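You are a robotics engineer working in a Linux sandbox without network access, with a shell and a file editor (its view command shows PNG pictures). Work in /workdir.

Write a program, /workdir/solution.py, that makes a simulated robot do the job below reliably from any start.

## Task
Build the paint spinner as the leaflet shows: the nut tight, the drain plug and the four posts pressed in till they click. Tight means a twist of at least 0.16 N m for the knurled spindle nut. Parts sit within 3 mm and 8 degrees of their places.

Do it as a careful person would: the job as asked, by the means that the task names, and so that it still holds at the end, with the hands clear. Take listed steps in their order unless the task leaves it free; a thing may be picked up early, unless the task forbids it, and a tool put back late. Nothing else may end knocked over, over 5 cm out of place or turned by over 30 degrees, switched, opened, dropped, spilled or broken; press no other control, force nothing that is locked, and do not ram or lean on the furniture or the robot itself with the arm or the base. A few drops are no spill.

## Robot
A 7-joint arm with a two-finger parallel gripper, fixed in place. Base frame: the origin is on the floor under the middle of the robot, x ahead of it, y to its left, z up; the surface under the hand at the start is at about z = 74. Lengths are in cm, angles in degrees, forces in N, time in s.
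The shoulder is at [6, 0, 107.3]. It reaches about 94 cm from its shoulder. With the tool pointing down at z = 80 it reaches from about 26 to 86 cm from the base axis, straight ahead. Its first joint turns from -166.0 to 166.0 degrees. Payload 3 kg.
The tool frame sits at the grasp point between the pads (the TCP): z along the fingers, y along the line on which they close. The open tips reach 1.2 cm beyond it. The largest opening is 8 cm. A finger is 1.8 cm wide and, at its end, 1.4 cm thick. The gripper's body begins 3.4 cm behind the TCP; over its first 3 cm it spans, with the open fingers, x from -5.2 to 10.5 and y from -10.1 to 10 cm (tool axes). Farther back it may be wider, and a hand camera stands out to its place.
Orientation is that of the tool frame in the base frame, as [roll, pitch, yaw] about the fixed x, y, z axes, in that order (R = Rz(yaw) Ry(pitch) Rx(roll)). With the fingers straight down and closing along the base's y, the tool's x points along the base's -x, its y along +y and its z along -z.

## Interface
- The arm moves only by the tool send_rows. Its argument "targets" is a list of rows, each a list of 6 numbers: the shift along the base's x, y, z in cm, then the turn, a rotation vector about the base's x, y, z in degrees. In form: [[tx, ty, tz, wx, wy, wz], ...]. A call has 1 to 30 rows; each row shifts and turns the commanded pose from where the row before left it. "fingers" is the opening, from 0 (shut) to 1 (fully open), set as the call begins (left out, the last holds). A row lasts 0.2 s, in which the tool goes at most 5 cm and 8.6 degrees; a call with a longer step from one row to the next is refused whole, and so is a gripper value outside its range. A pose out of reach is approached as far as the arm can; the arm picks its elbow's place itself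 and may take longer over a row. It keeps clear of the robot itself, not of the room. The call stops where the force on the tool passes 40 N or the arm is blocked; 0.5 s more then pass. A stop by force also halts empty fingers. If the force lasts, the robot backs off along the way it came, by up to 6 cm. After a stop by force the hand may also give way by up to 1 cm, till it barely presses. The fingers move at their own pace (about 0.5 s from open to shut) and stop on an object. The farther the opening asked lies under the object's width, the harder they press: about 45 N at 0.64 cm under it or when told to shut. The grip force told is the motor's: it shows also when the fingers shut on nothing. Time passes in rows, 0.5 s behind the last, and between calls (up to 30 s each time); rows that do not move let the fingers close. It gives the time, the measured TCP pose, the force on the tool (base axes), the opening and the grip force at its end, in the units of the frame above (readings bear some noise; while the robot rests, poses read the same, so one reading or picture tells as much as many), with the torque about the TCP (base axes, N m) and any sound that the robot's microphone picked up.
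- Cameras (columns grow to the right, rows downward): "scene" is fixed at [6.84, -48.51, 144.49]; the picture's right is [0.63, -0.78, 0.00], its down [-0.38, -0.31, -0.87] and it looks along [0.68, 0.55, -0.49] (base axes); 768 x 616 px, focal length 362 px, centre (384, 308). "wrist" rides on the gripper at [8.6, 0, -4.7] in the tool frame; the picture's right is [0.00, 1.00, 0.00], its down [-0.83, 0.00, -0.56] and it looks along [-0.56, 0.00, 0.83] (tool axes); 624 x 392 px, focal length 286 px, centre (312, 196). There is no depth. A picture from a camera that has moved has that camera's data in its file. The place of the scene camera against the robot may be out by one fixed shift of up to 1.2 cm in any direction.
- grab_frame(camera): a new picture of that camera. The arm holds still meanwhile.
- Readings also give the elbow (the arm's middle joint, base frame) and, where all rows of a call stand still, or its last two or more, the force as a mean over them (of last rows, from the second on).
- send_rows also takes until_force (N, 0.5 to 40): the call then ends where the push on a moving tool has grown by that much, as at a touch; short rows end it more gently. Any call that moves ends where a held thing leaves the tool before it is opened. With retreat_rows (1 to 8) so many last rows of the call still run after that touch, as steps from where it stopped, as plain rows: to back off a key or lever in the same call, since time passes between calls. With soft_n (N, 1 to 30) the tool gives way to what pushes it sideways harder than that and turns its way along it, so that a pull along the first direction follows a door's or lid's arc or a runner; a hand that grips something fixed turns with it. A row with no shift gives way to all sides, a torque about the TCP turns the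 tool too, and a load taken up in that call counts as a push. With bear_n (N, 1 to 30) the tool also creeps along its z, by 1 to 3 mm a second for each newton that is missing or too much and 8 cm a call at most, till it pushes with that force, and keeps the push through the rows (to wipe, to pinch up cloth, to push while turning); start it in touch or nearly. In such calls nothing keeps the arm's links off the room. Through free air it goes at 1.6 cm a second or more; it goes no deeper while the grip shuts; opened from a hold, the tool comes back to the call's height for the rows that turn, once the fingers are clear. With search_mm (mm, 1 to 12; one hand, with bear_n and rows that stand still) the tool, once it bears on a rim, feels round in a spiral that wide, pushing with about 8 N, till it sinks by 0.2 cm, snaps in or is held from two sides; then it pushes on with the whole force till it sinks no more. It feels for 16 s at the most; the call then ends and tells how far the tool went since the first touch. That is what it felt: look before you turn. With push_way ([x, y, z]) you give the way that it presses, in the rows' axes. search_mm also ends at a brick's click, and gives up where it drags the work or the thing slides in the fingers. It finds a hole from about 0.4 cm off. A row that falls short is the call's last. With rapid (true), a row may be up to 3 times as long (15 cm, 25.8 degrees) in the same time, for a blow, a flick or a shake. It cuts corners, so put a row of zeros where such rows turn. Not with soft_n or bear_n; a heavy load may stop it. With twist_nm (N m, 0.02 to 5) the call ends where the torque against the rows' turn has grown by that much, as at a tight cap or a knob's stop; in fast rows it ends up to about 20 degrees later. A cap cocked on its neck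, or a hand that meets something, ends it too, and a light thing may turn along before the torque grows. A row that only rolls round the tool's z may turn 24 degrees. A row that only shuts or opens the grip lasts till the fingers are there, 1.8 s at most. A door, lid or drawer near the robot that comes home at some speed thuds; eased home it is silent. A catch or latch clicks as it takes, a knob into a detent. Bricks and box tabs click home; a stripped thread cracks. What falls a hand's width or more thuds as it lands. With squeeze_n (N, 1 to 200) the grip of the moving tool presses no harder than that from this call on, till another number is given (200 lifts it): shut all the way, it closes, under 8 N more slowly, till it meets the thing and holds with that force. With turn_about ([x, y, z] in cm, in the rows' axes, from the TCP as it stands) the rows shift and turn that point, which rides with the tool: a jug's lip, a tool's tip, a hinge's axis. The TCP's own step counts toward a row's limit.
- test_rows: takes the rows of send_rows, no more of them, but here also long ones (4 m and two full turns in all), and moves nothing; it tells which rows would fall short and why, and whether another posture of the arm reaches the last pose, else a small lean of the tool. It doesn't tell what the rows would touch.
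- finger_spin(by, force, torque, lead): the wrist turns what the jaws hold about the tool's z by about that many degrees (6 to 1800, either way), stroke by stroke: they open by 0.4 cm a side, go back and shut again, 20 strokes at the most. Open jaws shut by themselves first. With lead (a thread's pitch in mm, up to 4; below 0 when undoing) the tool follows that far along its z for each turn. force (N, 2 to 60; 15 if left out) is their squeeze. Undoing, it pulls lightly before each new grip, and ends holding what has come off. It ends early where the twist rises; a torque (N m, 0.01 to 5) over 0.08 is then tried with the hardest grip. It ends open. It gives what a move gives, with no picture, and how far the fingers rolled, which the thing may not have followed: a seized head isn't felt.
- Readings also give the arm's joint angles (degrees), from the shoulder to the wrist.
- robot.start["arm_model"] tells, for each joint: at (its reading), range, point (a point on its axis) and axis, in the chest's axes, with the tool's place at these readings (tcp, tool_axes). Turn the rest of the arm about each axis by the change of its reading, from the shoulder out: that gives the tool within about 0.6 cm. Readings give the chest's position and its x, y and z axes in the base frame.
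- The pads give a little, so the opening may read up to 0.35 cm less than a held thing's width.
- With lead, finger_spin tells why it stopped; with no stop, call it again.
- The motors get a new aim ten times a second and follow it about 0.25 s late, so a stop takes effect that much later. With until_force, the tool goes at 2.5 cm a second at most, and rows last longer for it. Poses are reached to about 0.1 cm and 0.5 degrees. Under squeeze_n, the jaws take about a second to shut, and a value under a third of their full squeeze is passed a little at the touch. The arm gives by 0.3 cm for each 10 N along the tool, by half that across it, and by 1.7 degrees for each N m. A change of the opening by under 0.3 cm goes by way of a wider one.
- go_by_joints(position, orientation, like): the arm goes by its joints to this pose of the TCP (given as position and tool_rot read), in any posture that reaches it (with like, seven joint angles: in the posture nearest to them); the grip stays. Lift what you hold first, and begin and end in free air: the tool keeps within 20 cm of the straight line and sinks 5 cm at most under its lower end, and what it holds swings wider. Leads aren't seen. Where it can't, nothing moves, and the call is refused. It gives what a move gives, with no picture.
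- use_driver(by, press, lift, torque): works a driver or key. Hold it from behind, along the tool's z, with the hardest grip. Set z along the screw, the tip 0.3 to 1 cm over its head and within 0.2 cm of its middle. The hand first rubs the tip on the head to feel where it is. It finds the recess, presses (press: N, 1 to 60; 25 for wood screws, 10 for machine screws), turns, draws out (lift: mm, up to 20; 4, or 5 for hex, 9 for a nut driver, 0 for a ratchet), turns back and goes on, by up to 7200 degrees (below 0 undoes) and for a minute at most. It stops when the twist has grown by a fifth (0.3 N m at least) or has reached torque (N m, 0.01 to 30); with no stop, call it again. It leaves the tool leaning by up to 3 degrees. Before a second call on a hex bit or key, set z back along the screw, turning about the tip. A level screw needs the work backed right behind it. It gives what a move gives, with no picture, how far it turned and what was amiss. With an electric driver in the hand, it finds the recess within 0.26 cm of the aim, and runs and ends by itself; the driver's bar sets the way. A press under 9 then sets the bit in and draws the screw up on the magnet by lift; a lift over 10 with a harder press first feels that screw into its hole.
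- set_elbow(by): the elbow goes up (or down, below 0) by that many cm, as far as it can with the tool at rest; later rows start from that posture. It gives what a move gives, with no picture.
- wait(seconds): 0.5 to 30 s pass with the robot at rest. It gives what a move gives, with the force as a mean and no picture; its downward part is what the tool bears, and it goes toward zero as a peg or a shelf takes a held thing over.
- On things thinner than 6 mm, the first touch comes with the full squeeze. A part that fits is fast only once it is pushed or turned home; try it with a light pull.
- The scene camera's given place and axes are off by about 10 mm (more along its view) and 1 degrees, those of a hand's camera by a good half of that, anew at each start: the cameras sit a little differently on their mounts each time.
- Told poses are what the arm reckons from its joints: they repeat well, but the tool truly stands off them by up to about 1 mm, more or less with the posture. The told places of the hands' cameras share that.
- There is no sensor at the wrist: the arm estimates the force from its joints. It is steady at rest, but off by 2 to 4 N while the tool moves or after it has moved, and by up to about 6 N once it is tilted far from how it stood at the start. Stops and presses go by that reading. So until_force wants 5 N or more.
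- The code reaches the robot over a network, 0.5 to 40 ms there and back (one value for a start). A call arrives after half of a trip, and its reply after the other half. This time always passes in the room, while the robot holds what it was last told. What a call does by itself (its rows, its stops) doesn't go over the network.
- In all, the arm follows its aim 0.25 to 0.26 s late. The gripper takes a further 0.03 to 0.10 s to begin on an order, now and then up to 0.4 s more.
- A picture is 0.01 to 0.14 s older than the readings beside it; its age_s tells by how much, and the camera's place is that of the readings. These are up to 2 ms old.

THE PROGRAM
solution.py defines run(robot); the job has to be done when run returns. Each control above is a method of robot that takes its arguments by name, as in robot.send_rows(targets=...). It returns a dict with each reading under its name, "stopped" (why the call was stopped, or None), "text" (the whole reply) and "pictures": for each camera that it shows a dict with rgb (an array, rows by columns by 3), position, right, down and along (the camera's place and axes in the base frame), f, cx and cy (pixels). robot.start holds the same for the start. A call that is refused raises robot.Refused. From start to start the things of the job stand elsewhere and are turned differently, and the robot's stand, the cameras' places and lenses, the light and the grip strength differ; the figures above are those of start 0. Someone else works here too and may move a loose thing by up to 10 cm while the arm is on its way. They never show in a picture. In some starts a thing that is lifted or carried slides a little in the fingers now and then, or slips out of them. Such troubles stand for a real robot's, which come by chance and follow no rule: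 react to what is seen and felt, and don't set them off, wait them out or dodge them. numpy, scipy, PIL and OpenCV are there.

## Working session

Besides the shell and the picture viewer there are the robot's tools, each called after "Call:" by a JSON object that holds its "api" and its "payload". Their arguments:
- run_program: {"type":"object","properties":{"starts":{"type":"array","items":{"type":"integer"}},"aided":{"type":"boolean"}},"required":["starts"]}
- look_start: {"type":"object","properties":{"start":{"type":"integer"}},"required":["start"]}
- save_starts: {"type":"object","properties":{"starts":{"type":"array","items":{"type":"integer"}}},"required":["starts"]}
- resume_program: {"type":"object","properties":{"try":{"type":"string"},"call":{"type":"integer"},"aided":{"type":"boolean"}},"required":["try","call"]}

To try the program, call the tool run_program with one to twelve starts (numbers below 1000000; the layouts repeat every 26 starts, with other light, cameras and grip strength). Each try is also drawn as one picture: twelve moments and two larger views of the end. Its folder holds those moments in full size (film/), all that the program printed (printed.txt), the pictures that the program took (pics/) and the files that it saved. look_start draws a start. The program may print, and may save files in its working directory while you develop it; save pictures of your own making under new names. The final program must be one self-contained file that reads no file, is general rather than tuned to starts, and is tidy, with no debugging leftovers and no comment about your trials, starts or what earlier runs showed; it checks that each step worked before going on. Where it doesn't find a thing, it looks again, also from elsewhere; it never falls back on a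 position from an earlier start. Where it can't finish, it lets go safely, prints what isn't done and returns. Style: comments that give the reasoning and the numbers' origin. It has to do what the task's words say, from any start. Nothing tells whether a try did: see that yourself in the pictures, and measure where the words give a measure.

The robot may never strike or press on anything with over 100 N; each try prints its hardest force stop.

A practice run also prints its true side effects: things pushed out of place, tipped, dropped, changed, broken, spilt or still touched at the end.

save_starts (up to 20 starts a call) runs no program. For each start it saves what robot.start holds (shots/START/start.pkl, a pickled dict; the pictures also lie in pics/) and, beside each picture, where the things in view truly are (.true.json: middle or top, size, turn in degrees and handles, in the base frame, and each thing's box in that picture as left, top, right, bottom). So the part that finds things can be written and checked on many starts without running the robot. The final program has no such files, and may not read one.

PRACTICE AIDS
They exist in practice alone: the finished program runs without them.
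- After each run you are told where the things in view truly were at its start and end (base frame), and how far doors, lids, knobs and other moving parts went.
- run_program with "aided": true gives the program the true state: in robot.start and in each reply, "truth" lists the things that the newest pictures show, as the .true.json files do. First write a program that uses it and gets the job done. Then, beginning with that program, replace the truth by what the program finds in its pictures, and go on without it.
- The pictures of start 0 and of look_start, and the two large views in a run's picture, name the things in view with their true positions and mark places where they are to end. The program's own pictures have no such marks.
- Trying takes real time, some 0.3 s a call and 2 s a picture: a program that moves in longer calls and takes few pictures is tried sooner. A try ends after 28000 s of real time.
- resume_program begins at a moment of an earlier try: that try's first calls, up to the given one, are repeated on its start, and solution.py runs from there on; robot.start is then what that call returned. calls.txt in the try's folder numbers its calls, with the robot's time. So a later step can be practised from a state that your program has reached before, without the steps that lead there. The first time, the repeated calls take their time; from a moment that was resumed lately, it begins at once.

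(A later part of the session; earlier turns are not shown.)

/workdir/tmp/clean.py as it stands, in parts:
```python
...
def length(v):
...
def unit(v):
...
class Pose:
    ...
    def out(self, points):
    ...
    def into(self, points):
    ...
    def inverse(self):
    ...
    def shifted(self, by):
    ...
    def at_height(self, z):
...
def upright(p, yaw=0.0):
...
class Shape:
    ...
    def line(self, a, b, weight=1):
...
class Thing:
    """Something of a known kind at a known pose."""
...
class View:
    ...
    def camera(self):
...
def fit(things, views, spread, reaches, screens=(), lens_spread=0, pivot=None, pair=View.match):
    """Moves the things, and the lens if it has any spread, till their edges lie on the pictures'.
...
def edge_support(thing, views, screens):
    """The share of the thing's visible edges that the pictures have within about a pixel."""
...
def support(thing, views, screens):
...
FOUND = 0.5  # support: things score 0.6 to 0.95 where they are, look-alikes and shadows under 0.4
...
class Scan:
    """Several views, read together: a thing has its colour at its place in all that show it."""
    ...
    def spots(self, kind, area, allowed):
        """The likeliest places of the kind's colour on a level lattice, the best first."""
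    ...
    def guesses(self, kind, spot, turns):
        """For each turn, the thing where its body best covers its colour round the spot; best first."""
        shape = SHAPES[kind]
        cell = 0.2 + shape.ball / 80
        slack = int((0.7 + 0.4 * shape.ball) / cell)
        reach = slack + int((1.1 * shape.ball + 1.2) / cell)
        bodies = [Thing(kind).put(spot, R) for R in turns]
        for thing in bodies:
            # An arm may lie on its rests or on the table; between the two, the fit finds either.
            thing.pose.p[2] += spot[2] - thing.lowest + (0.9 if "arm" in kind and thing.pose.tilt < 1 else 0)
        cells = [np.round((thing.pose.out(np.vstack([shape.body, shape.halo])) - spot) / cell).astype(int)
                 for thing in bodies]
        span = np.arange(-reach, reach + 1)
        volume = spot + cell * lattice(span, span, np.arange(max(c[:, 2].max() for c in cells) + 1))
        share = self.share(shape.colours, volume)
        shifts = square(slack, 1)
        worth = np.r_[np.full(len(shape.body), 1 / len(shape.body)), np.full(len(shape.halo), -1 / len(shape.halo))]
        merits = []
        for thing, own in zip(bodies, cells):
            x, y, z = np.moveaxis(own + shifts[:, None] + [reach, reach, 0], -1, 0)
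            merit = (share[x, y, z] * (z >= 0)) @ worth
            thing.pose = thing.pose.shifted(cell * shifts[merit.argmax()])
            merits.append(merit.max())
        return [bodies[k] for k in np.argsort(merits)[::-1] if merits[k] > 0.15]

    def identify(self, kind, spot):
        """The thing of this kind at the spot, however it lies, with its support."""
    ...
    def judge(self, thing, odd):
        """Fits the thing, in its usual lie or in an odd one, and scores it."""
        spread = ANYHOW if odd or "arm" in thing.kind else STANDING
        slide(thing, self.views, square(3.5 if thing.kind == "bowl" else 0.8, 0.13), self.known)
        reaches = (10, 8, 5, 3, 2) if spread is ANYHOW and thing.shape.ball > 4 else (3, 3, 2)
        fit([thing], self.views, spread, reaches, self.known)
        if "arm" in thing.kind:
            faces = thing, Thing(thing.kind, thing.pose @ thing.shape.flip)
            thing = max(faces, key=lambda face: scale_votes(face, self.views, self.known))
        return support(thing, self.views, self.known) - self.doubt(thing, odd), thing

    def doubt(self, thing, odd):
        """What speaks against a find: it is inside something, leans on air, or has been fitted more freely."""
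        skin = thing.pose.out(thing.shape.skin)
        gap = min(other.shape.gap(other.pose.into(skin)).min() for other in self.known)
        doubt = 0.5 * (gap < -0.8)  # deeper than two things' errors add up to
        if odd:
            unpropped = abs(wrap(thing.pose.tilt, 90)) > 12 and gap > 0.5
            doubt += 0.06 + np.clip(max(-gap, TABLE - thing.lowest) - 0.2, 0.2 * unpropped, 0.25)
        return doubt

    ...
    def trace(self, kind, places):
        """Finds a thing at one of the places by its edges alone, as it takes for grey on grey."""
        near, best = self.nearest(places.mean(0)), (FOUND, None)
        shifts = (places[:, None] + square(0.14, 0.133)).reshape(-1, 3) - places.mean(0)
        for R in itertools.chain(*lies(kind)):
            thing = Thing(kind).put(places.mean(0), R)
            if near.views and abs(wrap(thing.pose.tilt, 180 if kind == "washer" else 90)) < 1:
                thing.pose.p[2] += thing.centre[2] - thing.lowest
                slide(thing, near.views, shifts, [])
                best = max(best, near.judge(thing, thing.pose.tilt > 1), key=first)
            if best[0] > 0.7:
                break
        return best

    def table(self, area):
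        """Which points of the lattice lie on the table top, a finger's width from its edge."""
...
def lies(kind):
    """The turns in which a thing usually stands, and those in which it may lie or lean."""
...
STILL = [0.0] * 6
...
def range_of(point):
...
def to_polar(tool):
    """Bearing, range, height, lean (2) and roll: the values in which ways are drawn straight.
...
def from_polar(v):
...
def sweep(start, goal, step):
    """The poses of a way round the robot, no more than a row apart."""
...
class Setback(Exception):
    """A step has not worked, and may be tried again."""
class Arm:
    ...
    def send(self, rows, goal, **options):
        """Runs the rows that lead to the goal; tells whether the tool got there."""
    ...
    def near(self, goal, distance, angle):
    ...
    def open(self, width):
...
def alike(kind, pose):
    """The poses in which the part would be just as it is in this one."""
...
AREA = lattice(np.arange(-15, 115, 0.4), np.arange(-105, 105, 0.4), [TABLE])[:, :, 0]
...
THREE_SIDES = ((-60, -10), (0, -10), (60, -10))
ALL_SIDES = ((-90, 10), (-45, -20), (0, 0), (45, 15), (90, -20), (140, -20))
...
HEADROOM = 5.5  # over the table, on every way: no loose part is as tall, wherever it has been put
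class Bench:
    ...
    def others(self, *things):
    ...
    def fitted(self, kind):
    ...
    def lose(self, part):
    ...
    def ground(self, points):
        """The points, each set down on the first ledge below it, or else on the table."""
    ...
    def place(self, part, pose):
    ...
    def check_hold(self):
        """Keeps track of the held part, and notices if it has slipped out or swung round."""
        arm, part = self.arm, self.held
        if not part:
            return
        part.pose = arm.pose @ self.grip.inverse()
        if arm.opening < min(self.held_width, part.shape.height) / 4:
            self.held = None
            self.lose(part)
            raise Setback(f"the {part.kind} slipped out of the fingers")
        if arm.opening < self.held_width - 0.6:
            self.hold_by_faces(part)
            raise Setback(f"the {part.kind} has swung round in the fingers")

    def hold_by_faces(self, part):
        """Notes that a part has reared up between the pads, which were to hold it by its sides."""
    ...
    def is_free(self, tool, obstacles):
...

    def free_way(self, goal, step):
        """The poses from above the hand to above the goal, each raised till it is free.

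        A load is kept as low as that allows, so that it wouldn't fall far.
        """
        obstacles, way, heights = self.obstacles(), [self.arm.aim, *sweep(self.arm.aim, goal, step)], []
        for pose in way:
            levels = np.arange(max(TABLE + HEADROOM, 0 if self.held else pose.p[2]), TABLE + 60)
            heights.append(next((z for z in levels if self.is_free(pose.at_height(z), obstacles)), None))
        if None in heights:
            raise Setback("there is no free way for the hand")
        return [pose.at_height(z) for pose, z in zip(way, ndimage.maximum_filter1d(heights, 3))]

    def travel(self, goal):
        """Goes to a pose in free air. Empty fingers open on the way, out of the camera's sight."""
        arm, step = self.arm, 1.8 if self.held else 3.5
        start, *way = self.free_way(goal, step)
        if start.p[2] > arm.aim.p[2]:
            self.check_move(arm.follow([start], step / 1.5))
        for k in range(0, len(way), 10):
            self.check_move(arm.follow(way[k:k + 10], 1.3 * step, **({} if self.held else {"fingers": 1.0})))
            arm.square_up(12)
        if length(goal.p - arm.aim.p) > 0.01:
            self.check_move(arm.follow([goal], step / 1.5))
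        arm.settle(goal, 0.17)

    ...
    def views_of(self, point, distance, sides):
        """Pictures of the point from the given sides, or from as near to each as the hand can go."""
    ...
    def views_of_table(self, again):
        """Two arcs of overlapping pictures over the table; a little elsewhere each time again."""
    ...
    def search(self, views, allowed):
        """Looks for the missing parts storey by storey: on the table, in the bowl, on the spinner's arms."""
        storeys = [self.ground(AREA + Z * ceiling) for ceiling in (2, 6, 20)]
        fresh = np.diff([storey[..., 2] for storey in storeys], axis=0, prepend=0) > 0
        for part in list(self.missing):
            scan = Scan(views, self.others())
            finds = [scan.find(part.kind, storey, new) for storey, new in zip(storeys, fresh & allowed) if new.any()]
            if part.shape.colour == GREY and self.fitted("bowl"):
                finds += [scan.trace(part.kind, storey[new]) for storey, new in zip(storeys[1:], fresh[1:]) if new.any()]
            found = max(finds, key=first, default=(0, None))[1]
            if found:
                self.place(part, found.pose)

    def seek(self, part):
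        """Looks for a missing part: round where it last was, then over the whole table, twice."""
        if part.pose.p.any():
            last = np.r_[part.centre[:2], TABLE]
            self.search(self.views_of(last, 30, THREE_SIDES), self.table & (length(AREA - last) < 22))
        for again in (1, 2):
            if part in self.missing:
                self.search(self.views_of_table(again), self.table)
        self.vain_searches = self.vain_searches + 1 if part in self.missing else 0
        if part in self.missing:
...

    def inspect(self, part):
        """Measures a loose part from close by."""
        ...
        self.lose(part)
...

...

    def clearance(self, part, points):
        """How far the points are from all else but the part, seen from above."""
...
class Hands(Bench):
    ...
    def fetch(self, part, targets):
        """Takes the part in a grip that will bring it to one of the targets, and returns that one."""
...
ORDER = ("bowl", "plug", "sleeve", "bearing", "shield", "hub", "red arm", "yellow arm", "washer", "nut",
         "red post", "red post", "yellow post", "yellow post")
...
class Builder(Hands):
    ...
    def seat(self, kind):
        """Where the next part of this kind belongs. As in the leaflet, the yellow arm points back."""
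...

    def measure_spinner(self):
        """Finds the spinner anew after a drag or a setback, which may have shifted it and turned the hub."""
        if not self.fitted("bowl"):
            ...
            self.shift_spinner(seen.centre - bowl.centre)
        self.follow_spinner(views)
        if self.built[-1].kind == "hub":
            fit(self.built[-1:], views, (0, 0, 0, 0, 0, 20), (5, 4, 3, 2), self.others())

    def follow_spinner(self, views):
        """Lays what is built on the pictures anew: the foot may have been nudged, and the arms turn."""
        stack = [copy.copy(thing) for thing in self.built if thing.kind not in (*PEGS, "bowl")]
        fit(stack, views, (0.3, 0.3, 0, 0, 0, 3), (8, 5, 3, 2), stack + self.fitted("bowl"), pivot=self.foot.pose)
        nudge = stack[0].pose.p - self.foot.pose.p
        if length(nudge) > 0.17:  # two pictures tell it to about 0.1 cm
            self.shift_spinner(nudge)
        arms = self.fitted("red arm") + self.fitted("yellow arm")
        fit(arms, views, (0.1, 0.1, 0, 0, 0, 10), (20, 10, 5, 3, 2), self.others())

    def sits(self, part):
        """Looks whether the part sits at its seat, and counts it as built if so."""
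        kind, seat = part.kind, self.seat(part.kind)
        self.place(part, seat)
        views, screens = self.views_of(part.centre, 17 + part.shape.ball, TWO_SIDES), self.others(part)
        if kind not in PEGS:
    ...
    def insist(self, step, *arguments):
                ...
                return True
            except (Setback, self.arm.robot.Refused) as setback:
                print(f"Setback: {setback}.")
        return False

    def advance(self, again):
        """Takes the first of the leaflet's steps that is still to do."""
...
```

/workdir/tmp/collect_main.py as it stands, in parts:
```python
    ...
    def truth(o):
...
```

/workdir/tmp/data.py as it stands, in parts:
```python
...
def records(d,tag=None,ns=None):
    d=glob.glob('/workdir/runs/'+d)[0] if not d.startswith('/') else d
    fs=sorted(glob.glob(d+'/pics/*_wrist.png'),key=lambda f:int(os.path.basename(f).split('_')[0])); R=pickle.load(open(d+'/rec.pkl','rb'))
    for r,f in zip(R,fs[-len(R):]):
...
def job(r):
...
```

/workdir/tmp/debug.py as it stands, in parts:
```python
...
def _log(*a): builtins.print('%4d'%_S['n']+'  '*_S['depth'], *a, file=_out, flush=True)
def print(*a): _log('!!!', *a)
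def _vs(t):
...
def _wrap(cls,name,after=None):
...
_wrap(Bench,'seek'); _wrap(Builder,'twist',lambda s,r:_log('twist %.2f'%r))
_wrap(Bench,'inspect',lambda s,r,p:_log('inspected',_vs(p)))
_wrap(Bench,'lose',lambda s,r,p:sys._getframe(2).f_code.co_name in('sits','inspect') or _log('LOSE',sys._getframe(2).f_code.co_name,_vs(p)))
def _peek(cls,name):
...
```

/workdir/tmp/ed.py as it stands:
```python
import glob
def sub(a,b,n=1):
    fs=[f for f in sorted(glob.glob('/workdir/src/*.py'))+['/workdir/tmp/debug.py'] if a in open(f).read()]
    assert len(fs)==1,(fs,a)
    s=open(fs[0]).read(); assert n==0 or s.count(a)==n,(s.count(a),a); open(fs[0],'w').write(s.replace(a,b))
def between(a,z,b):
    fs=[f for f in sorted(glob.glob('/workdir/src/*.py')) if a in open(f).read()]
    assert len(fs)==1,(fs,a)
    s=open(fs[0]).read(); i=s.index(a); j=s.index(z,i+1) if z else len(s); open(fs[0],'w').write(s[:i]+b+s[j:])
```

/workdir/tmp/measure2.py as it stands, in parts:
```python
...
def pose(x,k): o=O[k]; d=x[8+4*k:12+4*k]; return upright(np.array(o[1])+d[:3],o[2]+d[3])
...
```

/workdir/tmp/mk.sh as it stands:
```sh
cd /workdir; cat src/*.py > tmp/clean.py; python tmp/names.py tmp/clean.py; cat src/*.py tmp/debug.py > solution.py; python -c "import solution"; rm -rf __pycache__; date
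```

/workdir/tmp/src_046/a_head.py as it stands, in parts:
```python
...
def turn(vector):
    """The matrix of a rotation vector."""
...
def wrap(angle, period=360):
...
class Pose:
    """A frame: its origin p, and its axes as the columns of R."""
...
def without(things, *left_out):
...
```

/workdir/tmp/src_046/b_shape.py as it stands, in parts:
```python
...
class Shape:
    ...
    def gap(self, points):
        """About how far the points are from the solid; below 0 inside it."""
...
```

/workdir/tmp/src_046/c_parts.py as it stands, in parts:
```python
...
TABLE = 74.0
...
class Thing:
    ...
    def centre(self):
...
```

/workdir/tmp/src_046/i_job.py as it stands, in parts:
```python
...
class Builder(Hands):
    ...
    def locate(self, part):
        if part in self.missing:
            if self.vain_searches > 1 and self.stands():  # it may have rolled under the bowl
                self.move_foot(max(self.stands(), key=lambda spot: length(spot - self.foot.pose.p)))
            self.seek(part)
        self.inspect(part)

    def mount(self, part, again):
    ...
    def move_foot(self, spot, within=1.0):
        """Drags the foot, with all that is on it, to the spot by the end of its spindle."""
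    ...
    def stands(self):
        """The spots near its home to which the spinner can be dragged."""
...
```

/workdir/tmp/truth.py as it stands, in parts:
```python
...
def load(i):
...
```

```bash
cd /workdir && cat src/c_parts.py | sed -n 1,87p; cat > tmp/t1.py <<'E'
exec(open('/workdir/tmp/data.py').read())
g=[r for r in records('047_start128',ns=range(539,547))]
r=g[-1]; j=job(r); views=[x.view for x in g]
part=[p for p in r.missing if p.kind=='yellow arm'][0]
print([p.kind for p in r.missing],[p.kind for p in r.loose])
last=np.r_[part.centre[:2],TABLE]; allowed=j.table&(length(AREA-last)<22)
storeys = [j.ground(AREA + Z * ceiling) for ceiling in (2, 6, 20)]
fresh = np.diff([storey[..., 2] for storey in storeys], axis=0, prepend=0) > 0
scan=Scan(views,j.others())
for storey,new in zip(storeys,fresh&allowed):
    if new.any():
        for s in scan.spots(part.kind,storey,new)[:5]:
            sc,t=scan.identify(part.kind,s); print(s,sc,t and (t.centre,t.pose.tilt,t.pose.yaw,scan.doubt(t,False)))
sc,t=scan.judge(copy.copy(part),False); print(sc,t.centre,t.pose.tilt,t.pose.yaw,scan.doubt(t,False))
E
OMP_NUM_THREADS=1 python tmp/t1.py
```

```text
# The parts' sizes were measured in close pictures.
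TABLE = 74.0
ARM_HOLE = 8.0      # from an arm's middle to each post's hole
ARM_END = 9.5
ARM_MARKS = (-6, -4.5, -3, 3, 4.5, 6)  # the scale on an arm's upper face; posts click from that side only
DRAIN_HOLE = 9.4    # from the bowl's middle to its drain
BOWL_WALL = 11.85   # from the bowl's middle to that of its wall
BOWL_FLOOR = 0.45
HUB_FLANGE = 1.6
BORE = 0.52
PEGS = {"plug": 0.5, "red post": 0.7, "yellow post": 0.7}
REVERSIBLE = ("sleeve", "bearing", "washer", "nut")  # alike on both faces


def pin(colour, r, height, peg_r, peg):
    return Shape(colour).drum(r, peg, height, 1, bevel=0.04).drum(peg_r, 0, peg, 0.2, 0, 1.5)


def spinner_arm(colour):
    shape = Shape(colour).block((ARM_END, 1.4), 0, 0.8).bore((0.95, 0.95), 0, 0.8, low=1)
    for x in (-ARM_HOLE, ARM_HOLE):
        shape.bore(0.35, 0, 0.8, (x, 0))
    return shape


SHAPES = {
    "foot": Shape(SLATE, GREY).drum(7.95, 0.2, 1.88, 0.3, 1, 0).drum(1.5, 0, 6.0, 0, 0)
                              .drum(0.5, 6.0, 13.4, 0, 0).drum(0.4, 13.4, 14.9, 0, 0.5, bevel=0.05),
    # The two edges of the bowl's rim are easily mistaken for each other, so its tube counts most.
    "bowl": Shape(GREY).drum(12, 0.4, 5.03, top=0.4).bore(11.67, 0, 5.03, top=0.4, low=0)
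                       .drum(11.8, 0, BOWL_FLOOR, 0, 0, 0).drum(2.0, BOWL_FLOOR, 4.03, 0, 0.3)
                       .bore(1.56, 0, 4.03, top=3, low=0),
    "drain": Shape(BLACK).drum(1.0, 0, BOWL_FLOOR, 0, 1, 0).circle(0.6, BOWL_FLOOR, 0.3),
    "plug": pin(GREEN, 0.8, 2.7, 0.53, PEGS["plug"]),
    "sleeve": Shape(BLACK).drum(1.09, 0, 1.5).bore(BORE, 0, 1.5),
    "bearing": Shape(RED, GREY).drum(1.5, 0, 1, 0.3, 0.5).bore(BORE, 0, 1)
                               .circle(1.23, 1).circle(0.8, 1).circle(1.23, 0).circle(0.8, 0),
    "shield": Shape(BLUE).drum(2.7, 0, 0.8).drum(1.8, 0.8, 1.3, 0, 0.5, 0).bore(BORE, 0, 1.3),
    "hub": Shape(GREY, BLACK).drum(1.9, 0, HUB_FLANGE, 0.3).block((0.9, 0.9), HUB_FLANGE, 3.13)
                             .bore(BORE, 0, 3.13),
    "red arm": spinner_arm(RED),
    "yellow arm": spinner_arm(YELLOW),
    "washer": Shape(GREY).drum(1.4, 0, 0.2, 0, 1, 0).bore(0.54, 0, 0.2, low=0),
    "nut": Shape(YELLOW).drum(1.41, 0, 1.4, bevel=0.04).bore(0.4, 0, 1.4),
    "red post": pin(RED, 0.735, 4.1, 0.3, PEGS["red post"]),
    "yellow post": pin(YELLOW, 0.745, 3.3, 0.3, PEGS["yellow post"]),
    "rack": Shape(WOOD).block((12.9, 1.4), 0, 1.45, low=0.3),
    "rest": Shape(WOOD).block((5, 0.5), 0, 1.4, low=0.3),
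    "block": Shape(WOOD).block((2.0, 0.5), 0, 1.2, low=0.3),
    "leaflet": Shape(GREY, KNOWN - 1).block((14.85, 21), 0, 0.3, low=0, wall=0),
}
# The rack is part of one wooden stand; these are its other pieces, in the rack's frame.
STAND = [("rest", upright((-5.5, -9.3, 0), 90)), ("rest", upright((5.5, -9.3, 0), 90)),
         ("block", upright((-1.05, -26.0, 0)))]


class Thing:
    """Something of a known kind at a known pose."""

    def __init__(self, kind, pose=Pose()):
        self.kind, self.shape, self.pose = kind, SHAPES[kind], pose

    @property
    def centre(self):
        return self.pose.out(Z * self.shape.height / 2)

    @property
    def lowest(self):
        return self.pose.out(np.vstack(self.shape.corners))[:, 2].min()

    @property
    def is_level(self):
        return abs(wrap(self.pose.tilt, 180)) < 10

    @property
    def is_on_edge(self):
        return self.centre[2] - self.lowest > max(2.3, self.shape.height)

    def put(self, centre, R):
        self.pose = Pose(centre - R[:, 2] * self.shape.height / 2, R)
        return self


def is_flat_washer(part):
    return part.kind == "washer" and part.is_level


['yellow arm'] ['red post', 'red post', 'yellow post', 'yellow post', 'nut', 'red arm', 'washer']
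[72.6  39.4  75.88] 0.19084687752501459 (array([70.2 , 39.22, 77.07]), np.float64(169.93237092087503), np.float64(166.73378651114032), np.float64(0.0))
[70.6  38.2  76.45] 0.18482362351031503 (array([70.11, 38.69, 77.89]), np.float64(167.94354525587116), np.float64(164.52067595925868), np.float64(0.0))
[69.   32.6  75.88] 0.14723306652004794 (array([73.38, 36.77, 79.61]), np.float64(161.21150629634113), np.float64(152.94125146278645), np.float64(0.0))
0.26036037112065136 [69.07 32.99 86.7 ] 4.49948923010184 177.82951732053036 0.0
```

```bash
cd /workdir && cat > tmp/t1.py <<'E'
exec(open('/workdir/tmp/data.py').read())
import itertools
for d in sorted(glob.glob('/workdir/runs/04[47]_start*')):
    R=pickle.load(open(d+'/rec.pkl','rb'))
    ns=[r['n'] for r in R if ('sits' in r['tags'] and len(r['built'])==6) or ('measure_spinner' in r['tags'] and len(r['built'])==7)]
    G=[]
    for r in records(d,ns=ns) if ns else []:
        if G and r.n-G[-1][-1].n<6 and r.tags[1]==G[-1][-1].tags[1]: G[-1].append(r)
        else: G.append([r])
    for g in G:
        r=g[-1]; views=[x.view for x in g]; hub=[t for t in r.things if t.kind=='hub']
        if not hub or 'hub' not in r.truth: continue
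        hub=hub[0]; true=wrap(r.truth['hub'][0]['yaw']-hub.pose.yaw,90)
        A=np.arange(-45,45,3); t0=time.time()
        S=[edge_support(Thing('hub',hub.pose@Pose(R=turn(Z*a))),views,without(r.things,hub)) for a in A]
        print(d[-12:],r.n,r.tags[1],'true %.0f best %d  s %.2f s0 %.2f min %.2f'%(true,A[np.argmax(S)],max(S),S[15],min(S)),'%.1fs'%(time.time()-t0))
E
OMP_NUM_THREADS=1 python tmp/t1.py; sed -n 1,126p src/a_head.py | grep -A22 'class Pose'
```

```text
044_start106 268 sits true 2 best -3  s 0.69 s0 0.69 min 0.59 0.5s
044_start107 250 sits true 0 best 3  s 0.81 s0 0.80 min 0.61 0.4s
044_start108 296 sits true 0 best 3  s 0.76 s0 0.75 min 0.60 0.6s
044_start110 290 sits true 2 best 0  s 0.80 s0 0.80 min 0.62 0.4s
044_start111 367 sits true 1 best 3  s 0.76 s0 0.75 min 0.59 0.7s
044_start112 338 sits true -1 best 0  s 0.71 s0 0.71 min 0.56 0.6s
044_start113 265 sits true 0 best 0  s 0.84 s0 0.84 min 0.65 0.5s
044_start114 359 sits true 0 best 3  s 0.69 s0 0.69 min 0.50 0.5s
044_start115 258 sits true 1 best 0  s 0.74 s0 0.74 min 0.54 0.4s
044_start116 339 sits true 0 best 3  s 0.79 s0 0.78 min 0.64 0.5s
044_start117 438 sits true -1 best -3  s 0.72 s0 0.71 min 0.52 0.5s
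047_start121 455 sits true 0 best 0  s 0.81 s0 0.81 min 0.62 0.4s
047_start122 570 sits true -43 best -42  s 0.78 s0 0.61 min 0.61 0.4s
047_start122 591 measure_spinner true -39 best -39  s 0.82 s0 0.63 min 0.62 0.7s
047_start122 707 measure_spinner true -33 best -33  s 0.82 s0 0.65 min 0.63 0.7s
047_start122 813 measure_spinner true -23 best -24  s 0.83 s0 0.66 min 0.64 0.6s
047_start122 842 measure_spinner true -10 best -12  s 0.83 s0 0.73 min 0.63 0.7s
047_start127 583 sits true 3 best -3  s 0.58 s0 0.55 min 0.46 0.4s
047_start127 605 measure_spinner true 0 best 0  s 0.74 s0 0.74 min 0.60 0.6s
047_start127 637 measure_spinner true 5 best 6  s 0.57 s0 0.54 min 0.46 0.7s
047_start128 334 sits true 1 best 0  s 0.74 s0 0.74 min 0.56 0.5s
047_start128 353 measure_spinner true -1 best 0  s 0.76 s0 0.76 min 0.57 0.7s
047_start128 538 measure_spinner true -12 best -12  s 0.48 s0 0.40 min 0.26 0.8s
047_start128 621 measure_spinner true -3 best -6  s 0.48 s0 0.45 min 0.27 0.7s
047_start128 704 measure_spinner true 1 best 0  s 0.45 s0 0.45 min 0.28 0.7s
047_start128 786 measure_spinner true 1 best 0  s 0.46 s0 0.46 min 0.26 0.7s
047_start128 869 measure_spinner true -2 best -3  s 0.45 s0 0.44 min 0.24 0.7s
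047_start128 952 measure_spinner true 0 best 3  s 0.46 s0 0.45 min 0.26 0.8s
047_start128 1035 measure_spinner true -3 best -3  s 0.49 s0 0.48 min 0.27 0.7s
047_start136 403 sits true 0 best 0  s 0.86 s0 0.86 min 0.65 0.4s
047_start136 428 measure_spinner true 1 best 0  s 0.87 s0 0.87 min 0.66 0.6s
class Pose:
    """A frame: its origin p, and its axes as the columns of R."""

    def __init__(self, p=(0, 0, 0), R=np.eye(3)):
        self.p, self.R = np.array(p, float), np.array(R, float)

    def __matmul__(self, other):
        return Pose(self.out(other.p), self.R @ other.R)

    def out(self, points):
        return np.asarray(points) @ self.R.T + self.p

    def into(self, points):
        return (np.asarray(points) - self.p) @ self.R

    def inverse(self):
        return Pose(-self.p @ self.R, self.R.T)

    def shifted(self, by):
        return Pose(self.p + by, self.R)

    def at_height(self, z):
        return Pose([*self.p[:2], z], self.R)
```

```bash
cd /workdir && cat > tmp/e1.py <<'E'
exec(open('/workdir/tmp/ed.py').read())
between('    def free_way(self, goal, step):','    def travel(self, goal):','''    def raised(self, way):
        """The poses of a way, each raised till it is free; none if it is barred. A load stays low."""
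        obstacles, heights = self.obstacles(), []
        for pose in way:
            levels = np.arange(max(TABLE + HEADROOM, 0 if self.held else pose.p[2]), TABLE + 60)
            heights.append(next((z for z in levels if self.is_free(pose.at_height(z), obstacles)), None))
            if not heights[-1]:
                return []
        return [pose.at_height(z) for pose, z in zip(way, ndimage.maximum_filter1d(heights, 3))]

    def free_way(self, goal, step):
        """The poses from above the hand to above the goal.

        A load goes round by a corner rather than over something tall, so that it wouldn't fall far.
        """
        start = self.arm.aim
        ways = [sweep(start, goal, step)]
        for a, b in itertools.permutations((start, goal) if self.held else ()):
            corner = from_polar(np.r_[to_polar(a)[0], to_polar(b)[1:]])
            ways.append(sweep(start, corner, step) + sweep(corner, goal, step))
        ways = list(filter(None, (self.raised([start, *way]) for way in ways)))
        if not ways:
            raise Setback("there is no free way for the hand")
        return min(ways, key=lambda way: sum((pose.p[2] - TABLE) ** 2 for pose in way))

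''')
sub('for a, b in itertools.permutations((start, goal) if self.held else ()):','for a, b in ((start, goal), (goal, start)) if self.held else ():')
sub('''        part.pose = arm.pose @ self.grip.inverse()
        if arm.opening < min(self.held_width, part.shape.height) / 4:
            self.held = None
            self.lose(part)
            raise Setback(f"the {part.kind} slipped out of the fingers")
        if arm.opening < self.held_width - 0.6:
            self.hold_by_faces(part)
            raise Setback(f"the {part.kind} has swung round in the fingers")
''','''        part.pose, empty = arm.pose @ self.grip.inverse(), min(self.held_width, part.shape.height) / 4
        if arm.opening > max(empty, self.held_width - 0.6):
            return
        arm.send([STILL] * 4, arm.aim)  # the fingers may still be closing
        if arm.opening < empty:
            self.held = None
            self.lose(part)
            raise Setback(f"the {part.kind} slipped out of the fingers")
        self.hold_by_faces(part)
        raise Setback(f"the {part.kind} has swung round in the fingers")
''')
sub('''        self.follow_spinner(views)
        if self.built[-1].kind == "hub":
            fit(self.built[-1:], views, (0, 0, 0, 0, 0, 20), (5, 4, 3, 2), self.others())
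''','''        self.follow_spinner(views)

    def follow_rotor(self, views):
        """The hub spins freely with all that is on it, so it is tried at every angle."""
        rotor, axle = self.built[ORDER.index("hub") + 1:], self.foot.pose.p

        def turned(angle):
            return [Thing(thing.kind, upright(axle, angle) @ Pose(-axle) @ thing.pose) for thing in rotor]

        def merit(angle):
            things = turned(angle)
            return sum(support(thing, views, things) for thing in things[:3]) - abs(angle) / 2000

        angle = max(range(-90, 90, 2), key=merit)
        if abs(angle) > 6:  # the hub's small square tells it no better than that
            for thing, seen in zip(rotor, turned(angle)):
                thing.pose = seen.pose
        fit(rotor[1:3], views, (0.1, 0.1, 0, 0, 0, 10), (20, 10, 5, 3, 2), self.others())
''')
sub('''        arms = self.fitted("red arm") + self.fitted("yellow arm")
        fit(arms, views, (0.1, 0.1, 0, 0, 0, 10), (20, 10, 5, 3, 2), self.others())
''','''        self.follow_rotor(views)
''')
sub('"""Finds the spinner anew after a drag or a setback, which may have shifted it and turned the hub."""','"""Finds the spinner anew after a drag or a setback, which may have shifted it."""')
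sub('"""Lays what is built on the pictures anew: the foot may have been nudged, and the arms turn."""','"""Lays what is built on the pictures anew, as the foot may have been nudged."""')
sub('''        return support(thing, self.views, self.known) - self.doubt(thing, odd), thing
''','''        # Seen edge-on, a washer would pass for any line.
        views = [view for view in self.views
                 if thing.kind != "washer" or abs(unit(view.camera.p - thing.centre) @ thing.pose.axis) > 0.2]
        return support(thing, views, self.known) - self.doubt(thing, odd), thing
''')
sub('unpropped = abs(wrap(thing.pose.tilt, 90)) > 12 and gap > 0.5','unpropped = thing.lean > 12 and gap > 0.5')
sub('if near.views and abs(wrap(thing.pose.tilt, 180 if kind == "washer" else 90)) < 1:','if near.views and thing.lean < 1:')
sub('''    @property
    def is_on_edge(self):''','''    @property
    def lean(self):
        """How far it is tilted from a lie in which it would stay by itself."""
        return abs(wrap(self.pose.tilt, 180 if self.kind == "washer" else 90))

    @property
    def is_on_edge(self):''')
sub('''            found = max(finds, key=first, default=(0, None))[1]
''','''            if part.pose.p.any():  # it may only have turned where it was
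                finds.append(scan.identify(part.kind, np.r_[part.centre[:2], part.lowest]))
            found = max((FOUND, None), *finds, (0, None), key=first)[1]
''')
sub('max((FOUND, None), *finds, (0, None), key=first)[1]','max([(FOUND, None), *finds], key=first)[1]')
E
python tmp/e1.py; sh tmp/mk.sh; cat > tmp/t1.py <<'E'
exec(open('/workdir/tmp/data.py').read())
def groups(d,tag,ns=None):
    G=[]
    for r in records(d,tag,ns):
        if G and r.n-G[-1][-1].n<6 and r.tags[:2]==G[-1][-1].tags[:2]: G[-1].append(r)
        else:
            if G: yield G[-1]
            G=[[r]]
    if G: yield G[-1]
for d,ns in (('047_start128',range(539,547)),('047_start127',range(932,1106))):
    for g in groups(d,'seek',ns):
        r=g[-1]; j=job(r); part=j.missing[0]; last=np.r_[part.centre[:2],TABLE]; t0=time.time()
        j.search([x.view for x in g],j.table&(length(AREA-last)<22))
        print(d,r.n,part.kind,part in j.loose,part.centre,round(part.pose.tilt),round(part.pose.yaw),'%.1fs'%(time.time()-t0))
for d in ('047_start122','044_start110'):
  for tag in ('sits','measure_spinner'):
    for g in groups(d,tag):
        r=g[-1]; j=job(r); j.drain=None
        if len(j.built)<7: continue
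        rot=j.built[6:]; ax=j.foot.pose.p; a=np.random.uniform(-60,60)
        for t in rot: t.pose=upright(ax,a)@Pose(-ax)@t.pose
        t0=time.time(); j.follow_rotor([x.view for x in g])
        print(d,r.n,tag,'%.0f'%a,[(t.kind,round(wrap(t.pose.yaw-r.truth[t.kind][0]['yaw'],90 if t.kind=='hub' else 180))) for t in rot[:3] if t.kind in r.truth],'%.1fs'%(time.time()-t0))
E
OMP_NUM_THREADS=1 python tmp/t1.py; sed -n '/^def groups/,/^    if G: yield/p' tmp/t1.py >> tmp/data.py
```

```text
undefined: [] unused: []
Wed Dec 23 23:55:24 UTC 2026
047_start128 546 yellow arm False [68.87 32.93 86.8 ] 0 179 24.6s
047_start127 945 washer True [70.16 10.81 76.62] 0 0 4.3s
047_start127 970 washer True [70.15 10.9  76.62] 0 0 4.2s
047_start127 996 washer True [59.88 25.97 75.44] 100 -33 4.7s
047_start127 1022 washer True [70.02 10.91 76.62] 0 0 3.8s
047_start127 1044 washer True [57.11 19.82 75.34] 66 0 5.0s
047_start127 1069 washer True [59.82 18.03 76.62] 0 0 4.0s
047_start127 1093 washer True [56.37 17.53 75.33] 59 151 3.4s
047_start122 884 sits 32 [('hub', 3)] 0.4s
047_start122 909 sits -48 [('hub', -1), ('red arm', 0)] 1.7s
047_start122 937 sits 8 [('hub', -1), ('red arm', 0), ('yellow arm', 0)] 4.0s
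047_start122 1003 sits 42 [('hub', -1), ('red arm', 0), ('yellow arm', 0)] 4.1s
047_start122 1072 sits -48 [('hub', 0), ('red arm', 0), ('yellow arm', 0)] 4.2s
047_start122 1113 sits -35 [('hub', 0), ('red arm', 0), ('yellow arm', 0)] 4.5s
047_start122 1140 sits 15 [('hub', 0), ('red arm', 0), ('yellow arm', 0)] 4.6s
047_start122 1205 sits -38 [('hub', -1), ('red arm', 0), ('yellow arm', 0)] 5.3s
047_start122 591 measure_spinner 27 [('hub', -1)] 0.6s
047_start122 707 measure_spinner -14 [('hub', -1)] 0.6s
047_start122 813 measure_spinner -4 [('hub', 0)] 0.7s
047_start122 842 measure_spinner -18 [('hub', -8)] 0.6s
047_start122 957 measure_spinner 54 [('hub', -2), ('red arm', 0), ('yellow arm', 0)] 6.7s
047_start122 1163 measure_spinner 58 [('hub', -1), ('red arm', 0), ('yellow arm', 0)] 7.7s
044_start110 317 sits -52 [('hub', -4)] 0.3s
044_start110 343 sits 17 [('hub', -1), ('red arm', 0)] 1.6s
044_start110 374 sits 38 [('hub', -1), ('red arm', 0), ('yellow arm', -1)] 3.4s
044_start110 403 sits 39 [('hub', -2), ('red arm', 0), ('yellow arm', -1)] 3.5s
044_start110 471 sits -40 [('hub', 0), ('red arm', 0), ('yellow arm', -1)] 4.4s
044_start110 496 sits -26 [('hub', 1), ('red arm', 0), ('yellow arm', 0)] 4.7s
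044_start110 521 sits 1 [('hub', 0), ('red arm', 0), ('yellow arm', 0)] 4.8s
044_start110 546 sits 42 [('hub', -1), ('red arm', 0), ('yellow arm', -1)] 5.1s
```

```bash
cd /workdir && cat > tmp/t1.py <<'E'
exec(open('/workdir/tmp/data.py').read())
g=[r for r in records('047_start128',ns=range(539,547))]
r=g[-1]; j=job(r); views=[x.view for x in g]
part=r.missing[0]; scan=Scan(views,j.others())
spot=np.r_[part.centre[:2],part.lowest]
for t in scan.guesses(part.kind,spot,lies(part.kind)[0])[:4]:
    print(t.centre,t.pose.yaw,end=' -> '); sc,t=scan.judge(t,False); print(sc,t.centre,t.pose.tilt,t.pose.yaw,scan.doubt(t,False),[(o.kind,round(o.shape.gap(o.pose.into(t.pose.out(t.shape.skin))).min(),2)) for o in scan.known if length(o.centre-t.centre)<8])
E
OMP_NUM_THREADS=1 python tmp/t1.py; grep -n -A14 'def skin' src/b_shape.py; grep -n -A16 'def gap' src/b_shape.py
```

```text
[68.55 32.61 87.7 ] 160.0 -> 0.3109658951278029 [68.79 32.83 87.47] 7.017543064629586 161.90737261135862 0.0 [('foot', np.float64(0.34)), ('sleeve', np.float64(5.19)), ('bearing', np.float64(4.19)), ('shield', np.float64(2.89)), ('hub', np.float64(-0.13)), ('red arm', np.float64(0.49))]
[68.55 32.61 87.7 ] 165.0 -> 0.4275912250187767 [68.86 32.36 87.51] 5.9702691544777355 164.49286032915077 0.0 [('foot', np.float64(-0.1)), ('sleeve', np.float64(5.19)), ('bearing', np.float64(4.19)), ('shield', np.float64(2.91)), ('hub', np.float64(-0.01)), ('red arm', np.float64(0.55))]
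[69.19 32.29 87.7 ] 170.0 -> 0.3086451405870416 [69.   32.86 87.59] 1.8884841785971502 169.88383134315018 0.0 [('foot', np.float64(0.37)), ('sleeve', np.float64(5.44)), ('bearing', np.float64(4.44)), ('shield', np.float64(3.14)), ('hub', np.float64(0.03)), ('red arm', np.float64(0.74))]
[69.19 32.29 87.7 ] 155.0 -> 0.24729408079064333 [68.84 33.   87.39] 2.8675102520472353 155.09781291975872 0.0 [('foot', np.float64(0.38)), ('sleeve', np.float64(5.1)), ('bearing', np.float64(4.13)), ('shield', np.float64(2.84)), ('hub', np.float64(-0.14)), ('red arm', np.float64(0.51))]
124:    def skin(self):
125-        """Points on the solids' upper and lower faces, closer together than a finger is thick."""
126-        step, faces = max(0.9, self.ball / 10), []
127-        for corners in self.corners:
128-            for rim in np.split(corners, 2):
129-                half = rim.max(0)
130-                spans = [np.linspace(-h, h, int(2 * h / step) + 2) for h in half[:2]]
131-                faces.append(lattice(*spans, half[2:]).reshape(-1, 3))
132-        points = np.vstack([*faces, *self.corners, self.points[::2]])
133-        return points[self.gap(points) < 0.02]
134-
135-    def hides(self, points, eye):
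136-        """Which points the solid hides from the eye (all in the shape's frame)."""
137-        way = unit(eye - points)
138-        offset = Z * self.height / 2 - points
73:    def gap(self, points):
74-        """About how far the points are from the solid; below 0 inside it."""
75-        best = np.full(points.shape[:-1], np.inf)
76-        for k, solid in enumerate(self.solids):
77-            gap = np.maximum(*self.prism_gap(solid, points))
78-            for bore, count in self.bores:
79-                if k < count:
80-                    gap = np.maximum(gap, -self.prism_gap(bore, points)[0])
81-            best = np.minimum(best, gap)
82-        return best
83-
84-    @functools.cached_property
85-    def height(self):
86-        return max(solid[2] for solid in self.solids)
87-
88-    @functools.cached_property
89-    def radius(self):
```

```bash
cd /workdir && cat > tmp/e1.py <<'E'
exec(open('/workdir/tmp/ed.py').read())
sub('''            thing.pose.p[2] += spot[2] - thing.lowest + (0.9 if "arm" in kind and thing.pose.tilt < 1 else 0)
''','''            on_rests = "arm" in kind and thing.pose.tilt < 1 and spot[2] < TABLE + 0.1
            thing.pose.p[2] += spot[2] - thing.lowest + 0.9 * on_rests
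''')
between('        def turned(angle):','        fit(rotor[1:3]','''        def turned(thing, angle):
            return Thing(thing.kind, upright(axle, angle) @ Pose(-axle) @ thing.pose)

        if rotor:
            top = rotor[:3][-1]
            angle = max(range(-90, 90, 2), key=lambda angle: support(turned(top, angle), views, []) - abs(angle) / 2000)
            if abs(angle) > 6:  # the hub's small square tells it no better than that
                for thing in rotor:
                    thing.pose = turned(thing, angle).pose
''')
between('    def seek(self, part):','    def inspect(self, part):','''    def searches(self, part):
        """Yields views and the area to search in them: round the part's last place, then the whole table."""
        if part.pose.p.any():
            last = np.r_[part.centre[:2], TABLE]
            yield self.views_of(last, 30, THREE_SIDES), self.table & (length(AREA - last) < 22)
        for bowl in self.fitted("bowl"):  # which hides much, both inside and underneath
            yield self.views_of(bowl.centre, 26, ALL_SIDES), length(AREA - bowl.centre) < 22
        for again in (1, 2):
            yield self.views_of_table(again), self.table

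    def seek(self, part):
        """Looks for a missing part till a close look bears a find out."""
        for views, allowed in self.searches(part):
            self.search(views, allowed)
            if part in self.loose and self.is_there(part):
                self.vain_searches = 0
                return
        self.vain_searches += 1
        raise Setback(f"the {part.kind} is not to be seen")

''')
between('    def inspect(self, part):','    def clearance(self, part, points):','''    def is_there(self, part):
        """Measures a loose part from close by. Tells whether it is still about where it was."""
        views = self.views_of(part.centre, 16 + part.shape.ball, THREE_SIDES)
        scan = Scan(views, self.others(part))
        self.lose(part)
        score, seen = max(scan.judge(copy.copy(part), part.pose.tilt > 0.01),
                          scan.identify(part.kind, self.ground(part.centre + Z * 0.3)), key=first)
        if score > FOUND:
            self.place(part, seen.pose)
        return score > FOUND

    def inspect(self, part):
        if part in self.missing or not self.is_there(part):
            self.seek(part)

    def find_again(self, part):
        self.lose(part)
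        self.seek(part)

''')
sub('''        if part in self.missing:
            if self.vain_searches > 1 and self.stands():  # it may have rolled under the bowl
                self.move_foot(max(self.stands(), key=lambda spot: length(spot - self.foot.pose.p)))
            self.seek(part)
        self.inspect(part)
''','''        if part in self.missing and self.vain_searches > 1 and self.stands():  # it may have rolled under the bowl
            self.move_foot(max(self.stands(), key=lambda spot: length(spot - self.foot.pose.p)))
        self.inspect(part)
''')
sub("_wrap(Bench,'inspect',lambda s,r,p:_log('inspected',_vs(p)))","_wrap(Bench,'is_there',lambda s,r,p:_log('inspected' if r else '!!! NOT THERE',_vs(p)))")
sub("in('sits','inspect') or _log('LOSE'","in('sits','is_there') or _log('LOSE'")
E
python tmp/e1.py; sh tmp/mk.sh; grep -n 'inspect\|seek(' src/*.py; sed -n '/def follow_rotor/,/def sits/p' src/i_job.py; cat > tmp/t1.py <<'E'
exec(open('/workdir/tmp/data.py').read())
for d,ns in (('047_start128',range(539,547)),):
    for g in groups(d,'seek',ns):
        r=g[-1]; j=job(r); part=j.missing[0]; last=np.r_[part.centre[:2],TABLE]; t0=time.time()
        j.search([x.view for x in g],j.table&(length(AREA-last)<22))
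        print(d,r.n,part.kind,part in j.loose,part.centre,round(part.pose.tilt),round(part.pose.yaw),'%.1fs'%(time.time()-t0))
E
OMP_NUM_THREADS=1 python tmp/t1.py
```

```text
undefined: [] unused: []
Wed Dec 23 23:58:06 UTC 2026
src/h_bench.py:247:    def seek(self, part):
src/h_bench.py:268:    def inspect(self, part):
src/h_bench.py:270:            self.seek(part)
src/h_bench.py:274:        self.seek(part)
src/i_job.py:85:        self.inspect(part)
src/i_job.py:423:        self.inspect(part)
src/i_job.py:500:                self.seek(part)
src/i_job.py:517:                    self.inspect(part)
    def follow_rotor(self, views):
        """The hub spins freely with all that is on it, so it is tried at every angle."""
        rotor, axle = self.built[ORDER.index("hub") + 1:], self.foot.pose.p

        def turned(thing, angle):
            return Thing(thing.kind, upright(axle, angle) @ Pose(-axle) @ thing.pose)

        if rotor:
            top = rotor[:3][-1]
            angle = max(range(-90, 90, 2), key=lambda angle: support(turned(top, angle), views, []) - abs(angle) / 2000)
            if abs(angle) > 6:  # the hub's small square tells it no better than that
                for thing in rotor:
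                    thing.pose = turned(thing, angle).pose
        fit(rotor[1:3], views, (0.1, 0.1, 0, 0, 0, 10), (20, 10, 5, 3, 2), self.others())

    def follow_spinner(self, views):
        """Lays what is built on the pictures anew, as the foot may have been nudged."""
        stack = [copy.copy(thing) for thing in self.built if thing.kind not in (*PEGS, "bowl")]
        fit(stack, views, (0.3, 0.3, 0, 0, 0, 3), (8, 5, 3, 2), stack + self.fitted("bowl"), pivot=self.foot.pose)
        nudge = stack[0].pose.p - self.foot.pose.p
        if length(nudge) > 0.17:  # two pictures tell it to about 0.1 cm
            self.shift_spinner(nudge)
        self.follow_rotor(views)

    def sits(self, part):
047_start128 546 yellow arm True [69.   32.91 86.7 ] 1 165 22.8s
```

```bash
cd /workdir && cat > tmp/e1.py <<'E'
exec(open('/workdir/tmp/ed.py').read())
sub('''            except (Setback, self.arm.robot.Refused) as setback:
                print(f"Setback: {setback}.")
''','''            except (Setback, self.arm.robot.Refused) as setback:
                print(f"Setback: {setback}.")
            except (ValueError, IndexError) as error:  # a picture with nothing in it to measure
                print(f"Setback: the pictures make no sense ({error}).")
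''')
sub("def print(*a): _log('!!!', *a)","def print(*a): _log('!!!', *a, traceback.format_exc() if 'no sense' in a[0] else '')")
E
python tmp/e1.py; sh tmp/mk.sh; cat > tmp/t1.py <<'E'
exec(open('/workdir/tmp/data.py').read())
for d in ('047_start138','044_start107','044_start111'):
    R=pickle.load(open('runs/'+d+'/rec.pkl','rb'))
    for a,b in zip(R,R[1:]):
        if a['tags'][0]=='confirm' and b['held'] and 'put_in' in a['tags']:
            r=next(records(d,ns=[b['n']])); j=job(r); j.held=r.held; j.grip=r.grip
            j.arm.aim=Pose(*a['tool']).shifted(-Z*5); goal=r.tool; t0=time.time()
            w=j.free_way(goal,1.8); t1=time.time()-t0; w0=j.raised([j.arm.aim,*sweep(j.arm.aim,goal,1.8)])
            f=lambda w:' '.join('%.0f'%(p.p[2]-74) for p in w[::2])
            print(d[-3:],r.held.kind,'r %.0f'%range_of(j.arm.aim.p),'%.1fs'%t1,'|',f(w0),'|',f(w) if len(w)!=len(w0) else '','| strain %.1f %.1f'%(max(map(strain,w0)),max(map(strain,w))))
E
OMP_NUM_THREADS=1 python tmp/t1.py
```

```text
undefined: [] unused: []
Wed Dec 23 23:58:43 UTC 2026
138 bowl r 78 0.3s | 10 10 10 12 20 20 20 20 20 |  | strain 0.0 0.0
138 plug r 73 0.4s | 8 12 12 12 12 12 12 12 10 |  | strain 0.0 0.0
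138 sleeve r 39 0.4s | 8 8 8 8 8 8 8 8 10 10 10 12 18 18 |  | strain 0.6 0.6
138 bearing r 54 0.3s | 8 8 8 8 8 8 8 10 10 10 12 18 18 18 | 8 8 8 8 8 8 8 8 8 8 10 10 10 12 18 18 | strain 0.0 0.0
107 bowl r 77 0.4s | 10 10 10 10 10 10 12 20 20 20 20 20 | 10 10 10 10 10 10 10 10 10 10 20 20 20 20 20 | strain 0.0 0.0
107 plug r 80 0.4s | 8 8 8 12 12 12 12 14 14 12 12 12 |  | strain 0.0 0.0
107 sleeve r 33 0.3s | 8 8 8 8 8 8 8 10 10 12 12 16 18 | 8 8 8 8 8 8 8 8 10 10 10 10 12 18 18 | strain 1.0 1.0
107 bearing r 43 0.4s | 8 8 8 8 8 8 8 8 8 8 8 10 10 10 14 18 18 |  | strain 0.1 0.1
107 shield r 78 0.4s | 8 8 8 8 8 8 8 8 8 8 10 10 14 16 18 18 18 | 8 8 8 8 8 8 8 8 8 8 8 8 8 10 10 14 16 18 18 | strain 0.0 0.0
107 hub r 39 0.4s | 8 8 8 8 8 8 10 10 14 14 14 14 18 18 |  | strain 1.0 1.0
107 red arm r 62 0.3s | 8 8 10 10 12 18 18 18 |  | strain 0.0 0.0
107 yellow arm r 68 0.5s | 8 8 8 10 14 16 16 18 18 18 |  | strain 0.0 0.0
107 washer r 77 0.5s | 8 8 8 8 8 8 8 10 10 12 14 18 18 18 |  | strain 0.0 0.0
107 nut r 60 0.5s | 8 8 8 8 8 10 12 16 16 18 18 18 |  | strain 0.0 0.0
107 red post r 77 0.6s | 10 12 18 18 18 18 18 18 18 |  | strain 0.0 0.0
107 red post r 71 0.4s | 10 10 10 10 10 10 10 12 16 18 18 |  | strain 0.0 0.0
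107 yellow post r 56 0.5s | 8 12 12 12 16 20 20 18 18 18 | 8 8 8 10 14 14 10 10 10 12 16 16 18 | strain 0.0 0.0
107 yellow post r 88 1.3s | 8 8 8 8 8 8 8 8 14 18 18 18 18 20 20 18 18 |  | strain 0.1 0.1
111 bowl r 77 0.3s | 10 10 10 10 10 20 20 20 20 20 |  | strain 0.0 0.0
111 plug r 51 0.2s | 8 8 10 10 10 10 12 12 12 12 12 12 12 12 |  | strain 0.0 0.0
111 sleeve r 43 0.3s | 8 8 8 8 8 8 8 8 10 10 10 12 18 18 | 8 8 8 8 8 8 8 8 8 8 10 10 10 12 18 18 | strain 0.1 0.1
111 bearing r 45 0.3s | 8 8 8 8 10 10 10 10 18 18 |  | strain 0.0 0.0
111 shield r 57 0.4s | 8 8 8 8 8 8 8 8 8 8 8 8 10 10 14 16 18 18 |  | strain 0.0 0.0
111 hub r 58 0.7s | 10 10 10 10 12 14 16 18 18 18 18 18 18 | 10 10 10 12 12 12 12 14 14 14 14 14 14 18 18 18 | strain 0.5 0.5
111 red arm r 67 0.4s | 8 10 10 10 10 14 18 18 18 |  | strain 0.0 0.0
111 yellow arm r 64 0.4s | 8 8 10 10 16 16 16 18 18 18 | 8 8 8 8 8 8 8 10 16 16 16 18 18 | strain 0.0 0.0
111 washer r 65 0.6s | 8 8 8 8 8 8 12 14 16 16 16 18 18 |  | strain 0.0 0.0
111 nut r 63 0.4s | 8 8 8 8 8 10 14 16 16 18 18 18 | 8 8 8 8 8 8 8 8 8 10 10 14 16 18 18 18 | strain 0.0 0.0
111 red post r 86 0.8s | 10 10 10 10 10 10 10 12 16 16 18 18 18 18 18 18 | 10 10 10 10 10 10 10 10 10 10 10 14 16 18 18 20 18 18 | strain 0.0 0.0
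111 red post r 72 0.4s | 10 10 10 10 10 10 10 12 16 18 18 |  | strain 0.0 0.0
111 yellow post r 78 0.5s | 8 10 14 14 16 16 18 18 18 |  | strain 0.0 0.0
111 yellow post r 49 0.3s | 8 8 10 12 18 18 |  | strain 0.0 0.0
```

```bash
cd /workdir && cat > tmp/t1.py <<'E'
exec(open('/workdir/tmp/data.py').read())
r=next(records('047_start138',ns=[288])); j=job(r); part=[p for p in j.loose if p.kind=='shield'][0]
def pick(part,how): j.held,j.grip=part,how.grip; j.arm.aim=how.tool.shifted(Z*2)
j.pick=pick
target=j.fetch(part,alike('shield',j.seat('shield').at_height(TABLE+12.7)))
goal=target.at_height(TABLE+16.9)@j.grip
for w in (j.raised([j.arm.aim,*sweep(j.arm.aim,goal,1.8)]),j.free_way(goal,1.8)):
    print(' '.join('(%.0f %.0f %.0f)'%(*p.p[:2],p.p[2]-74) for p in w[::2]),max(map(strain,w)))
L=j.fixtures[0]; print(L.pose.out([[-14.85,21,0],[-14.85,-21,0],[14.85,-21,0]]))
E
OMP_NUM_THREADS=1 python tmp/t1.py
```

```text
(92 13 16) (91 14 16) (90 16 18) (89 18 20) (88 19 20) (87 21 20) (86 22 20) (85 24 18) (84 25 18) (82 26 18) (81 28 16) (80 29 16) (79 30 12) (77 31 12) (76 33 12) (75 34 12) (73 35 18) (72 36 20) (71 37 18) (69 38 18) 0.04680417890987021
(92 13 16) (92 13 16) (91 13 14) (90 12 8) (90 12 8) (89 12 10) (88 12 10) (88 12 10) (87 12 10) (86 12 10) (86 12 10) (85 12 10) (84 12 10) (84 11 10) (83 11 10) (82 11 10) (82 11 10) (81 11 8) (81 11 8) (80 11 8) (79 11 8) (79 12 8) (78 16 8) (77 19 10) (76 22 10) (75 26 10) (74 29 10) (72 32 12) (71 35 18) (69 38 18) 0.12023514270105695
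[[84.13 66.25 74.31]
 [81.51 24.34 73.76]
 [96.55 23.07 99.34]]
```

```bash
cd /workdir && sh tmp/mk.sh && rm -rf tmp/src_048 && cp -r src tmp/src_048
df -h . | tail -1
```

```text
undefined: [] unused: []
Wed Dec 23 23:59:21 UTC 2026
/dev/vda        252G  5.7G   76G   7% /
```

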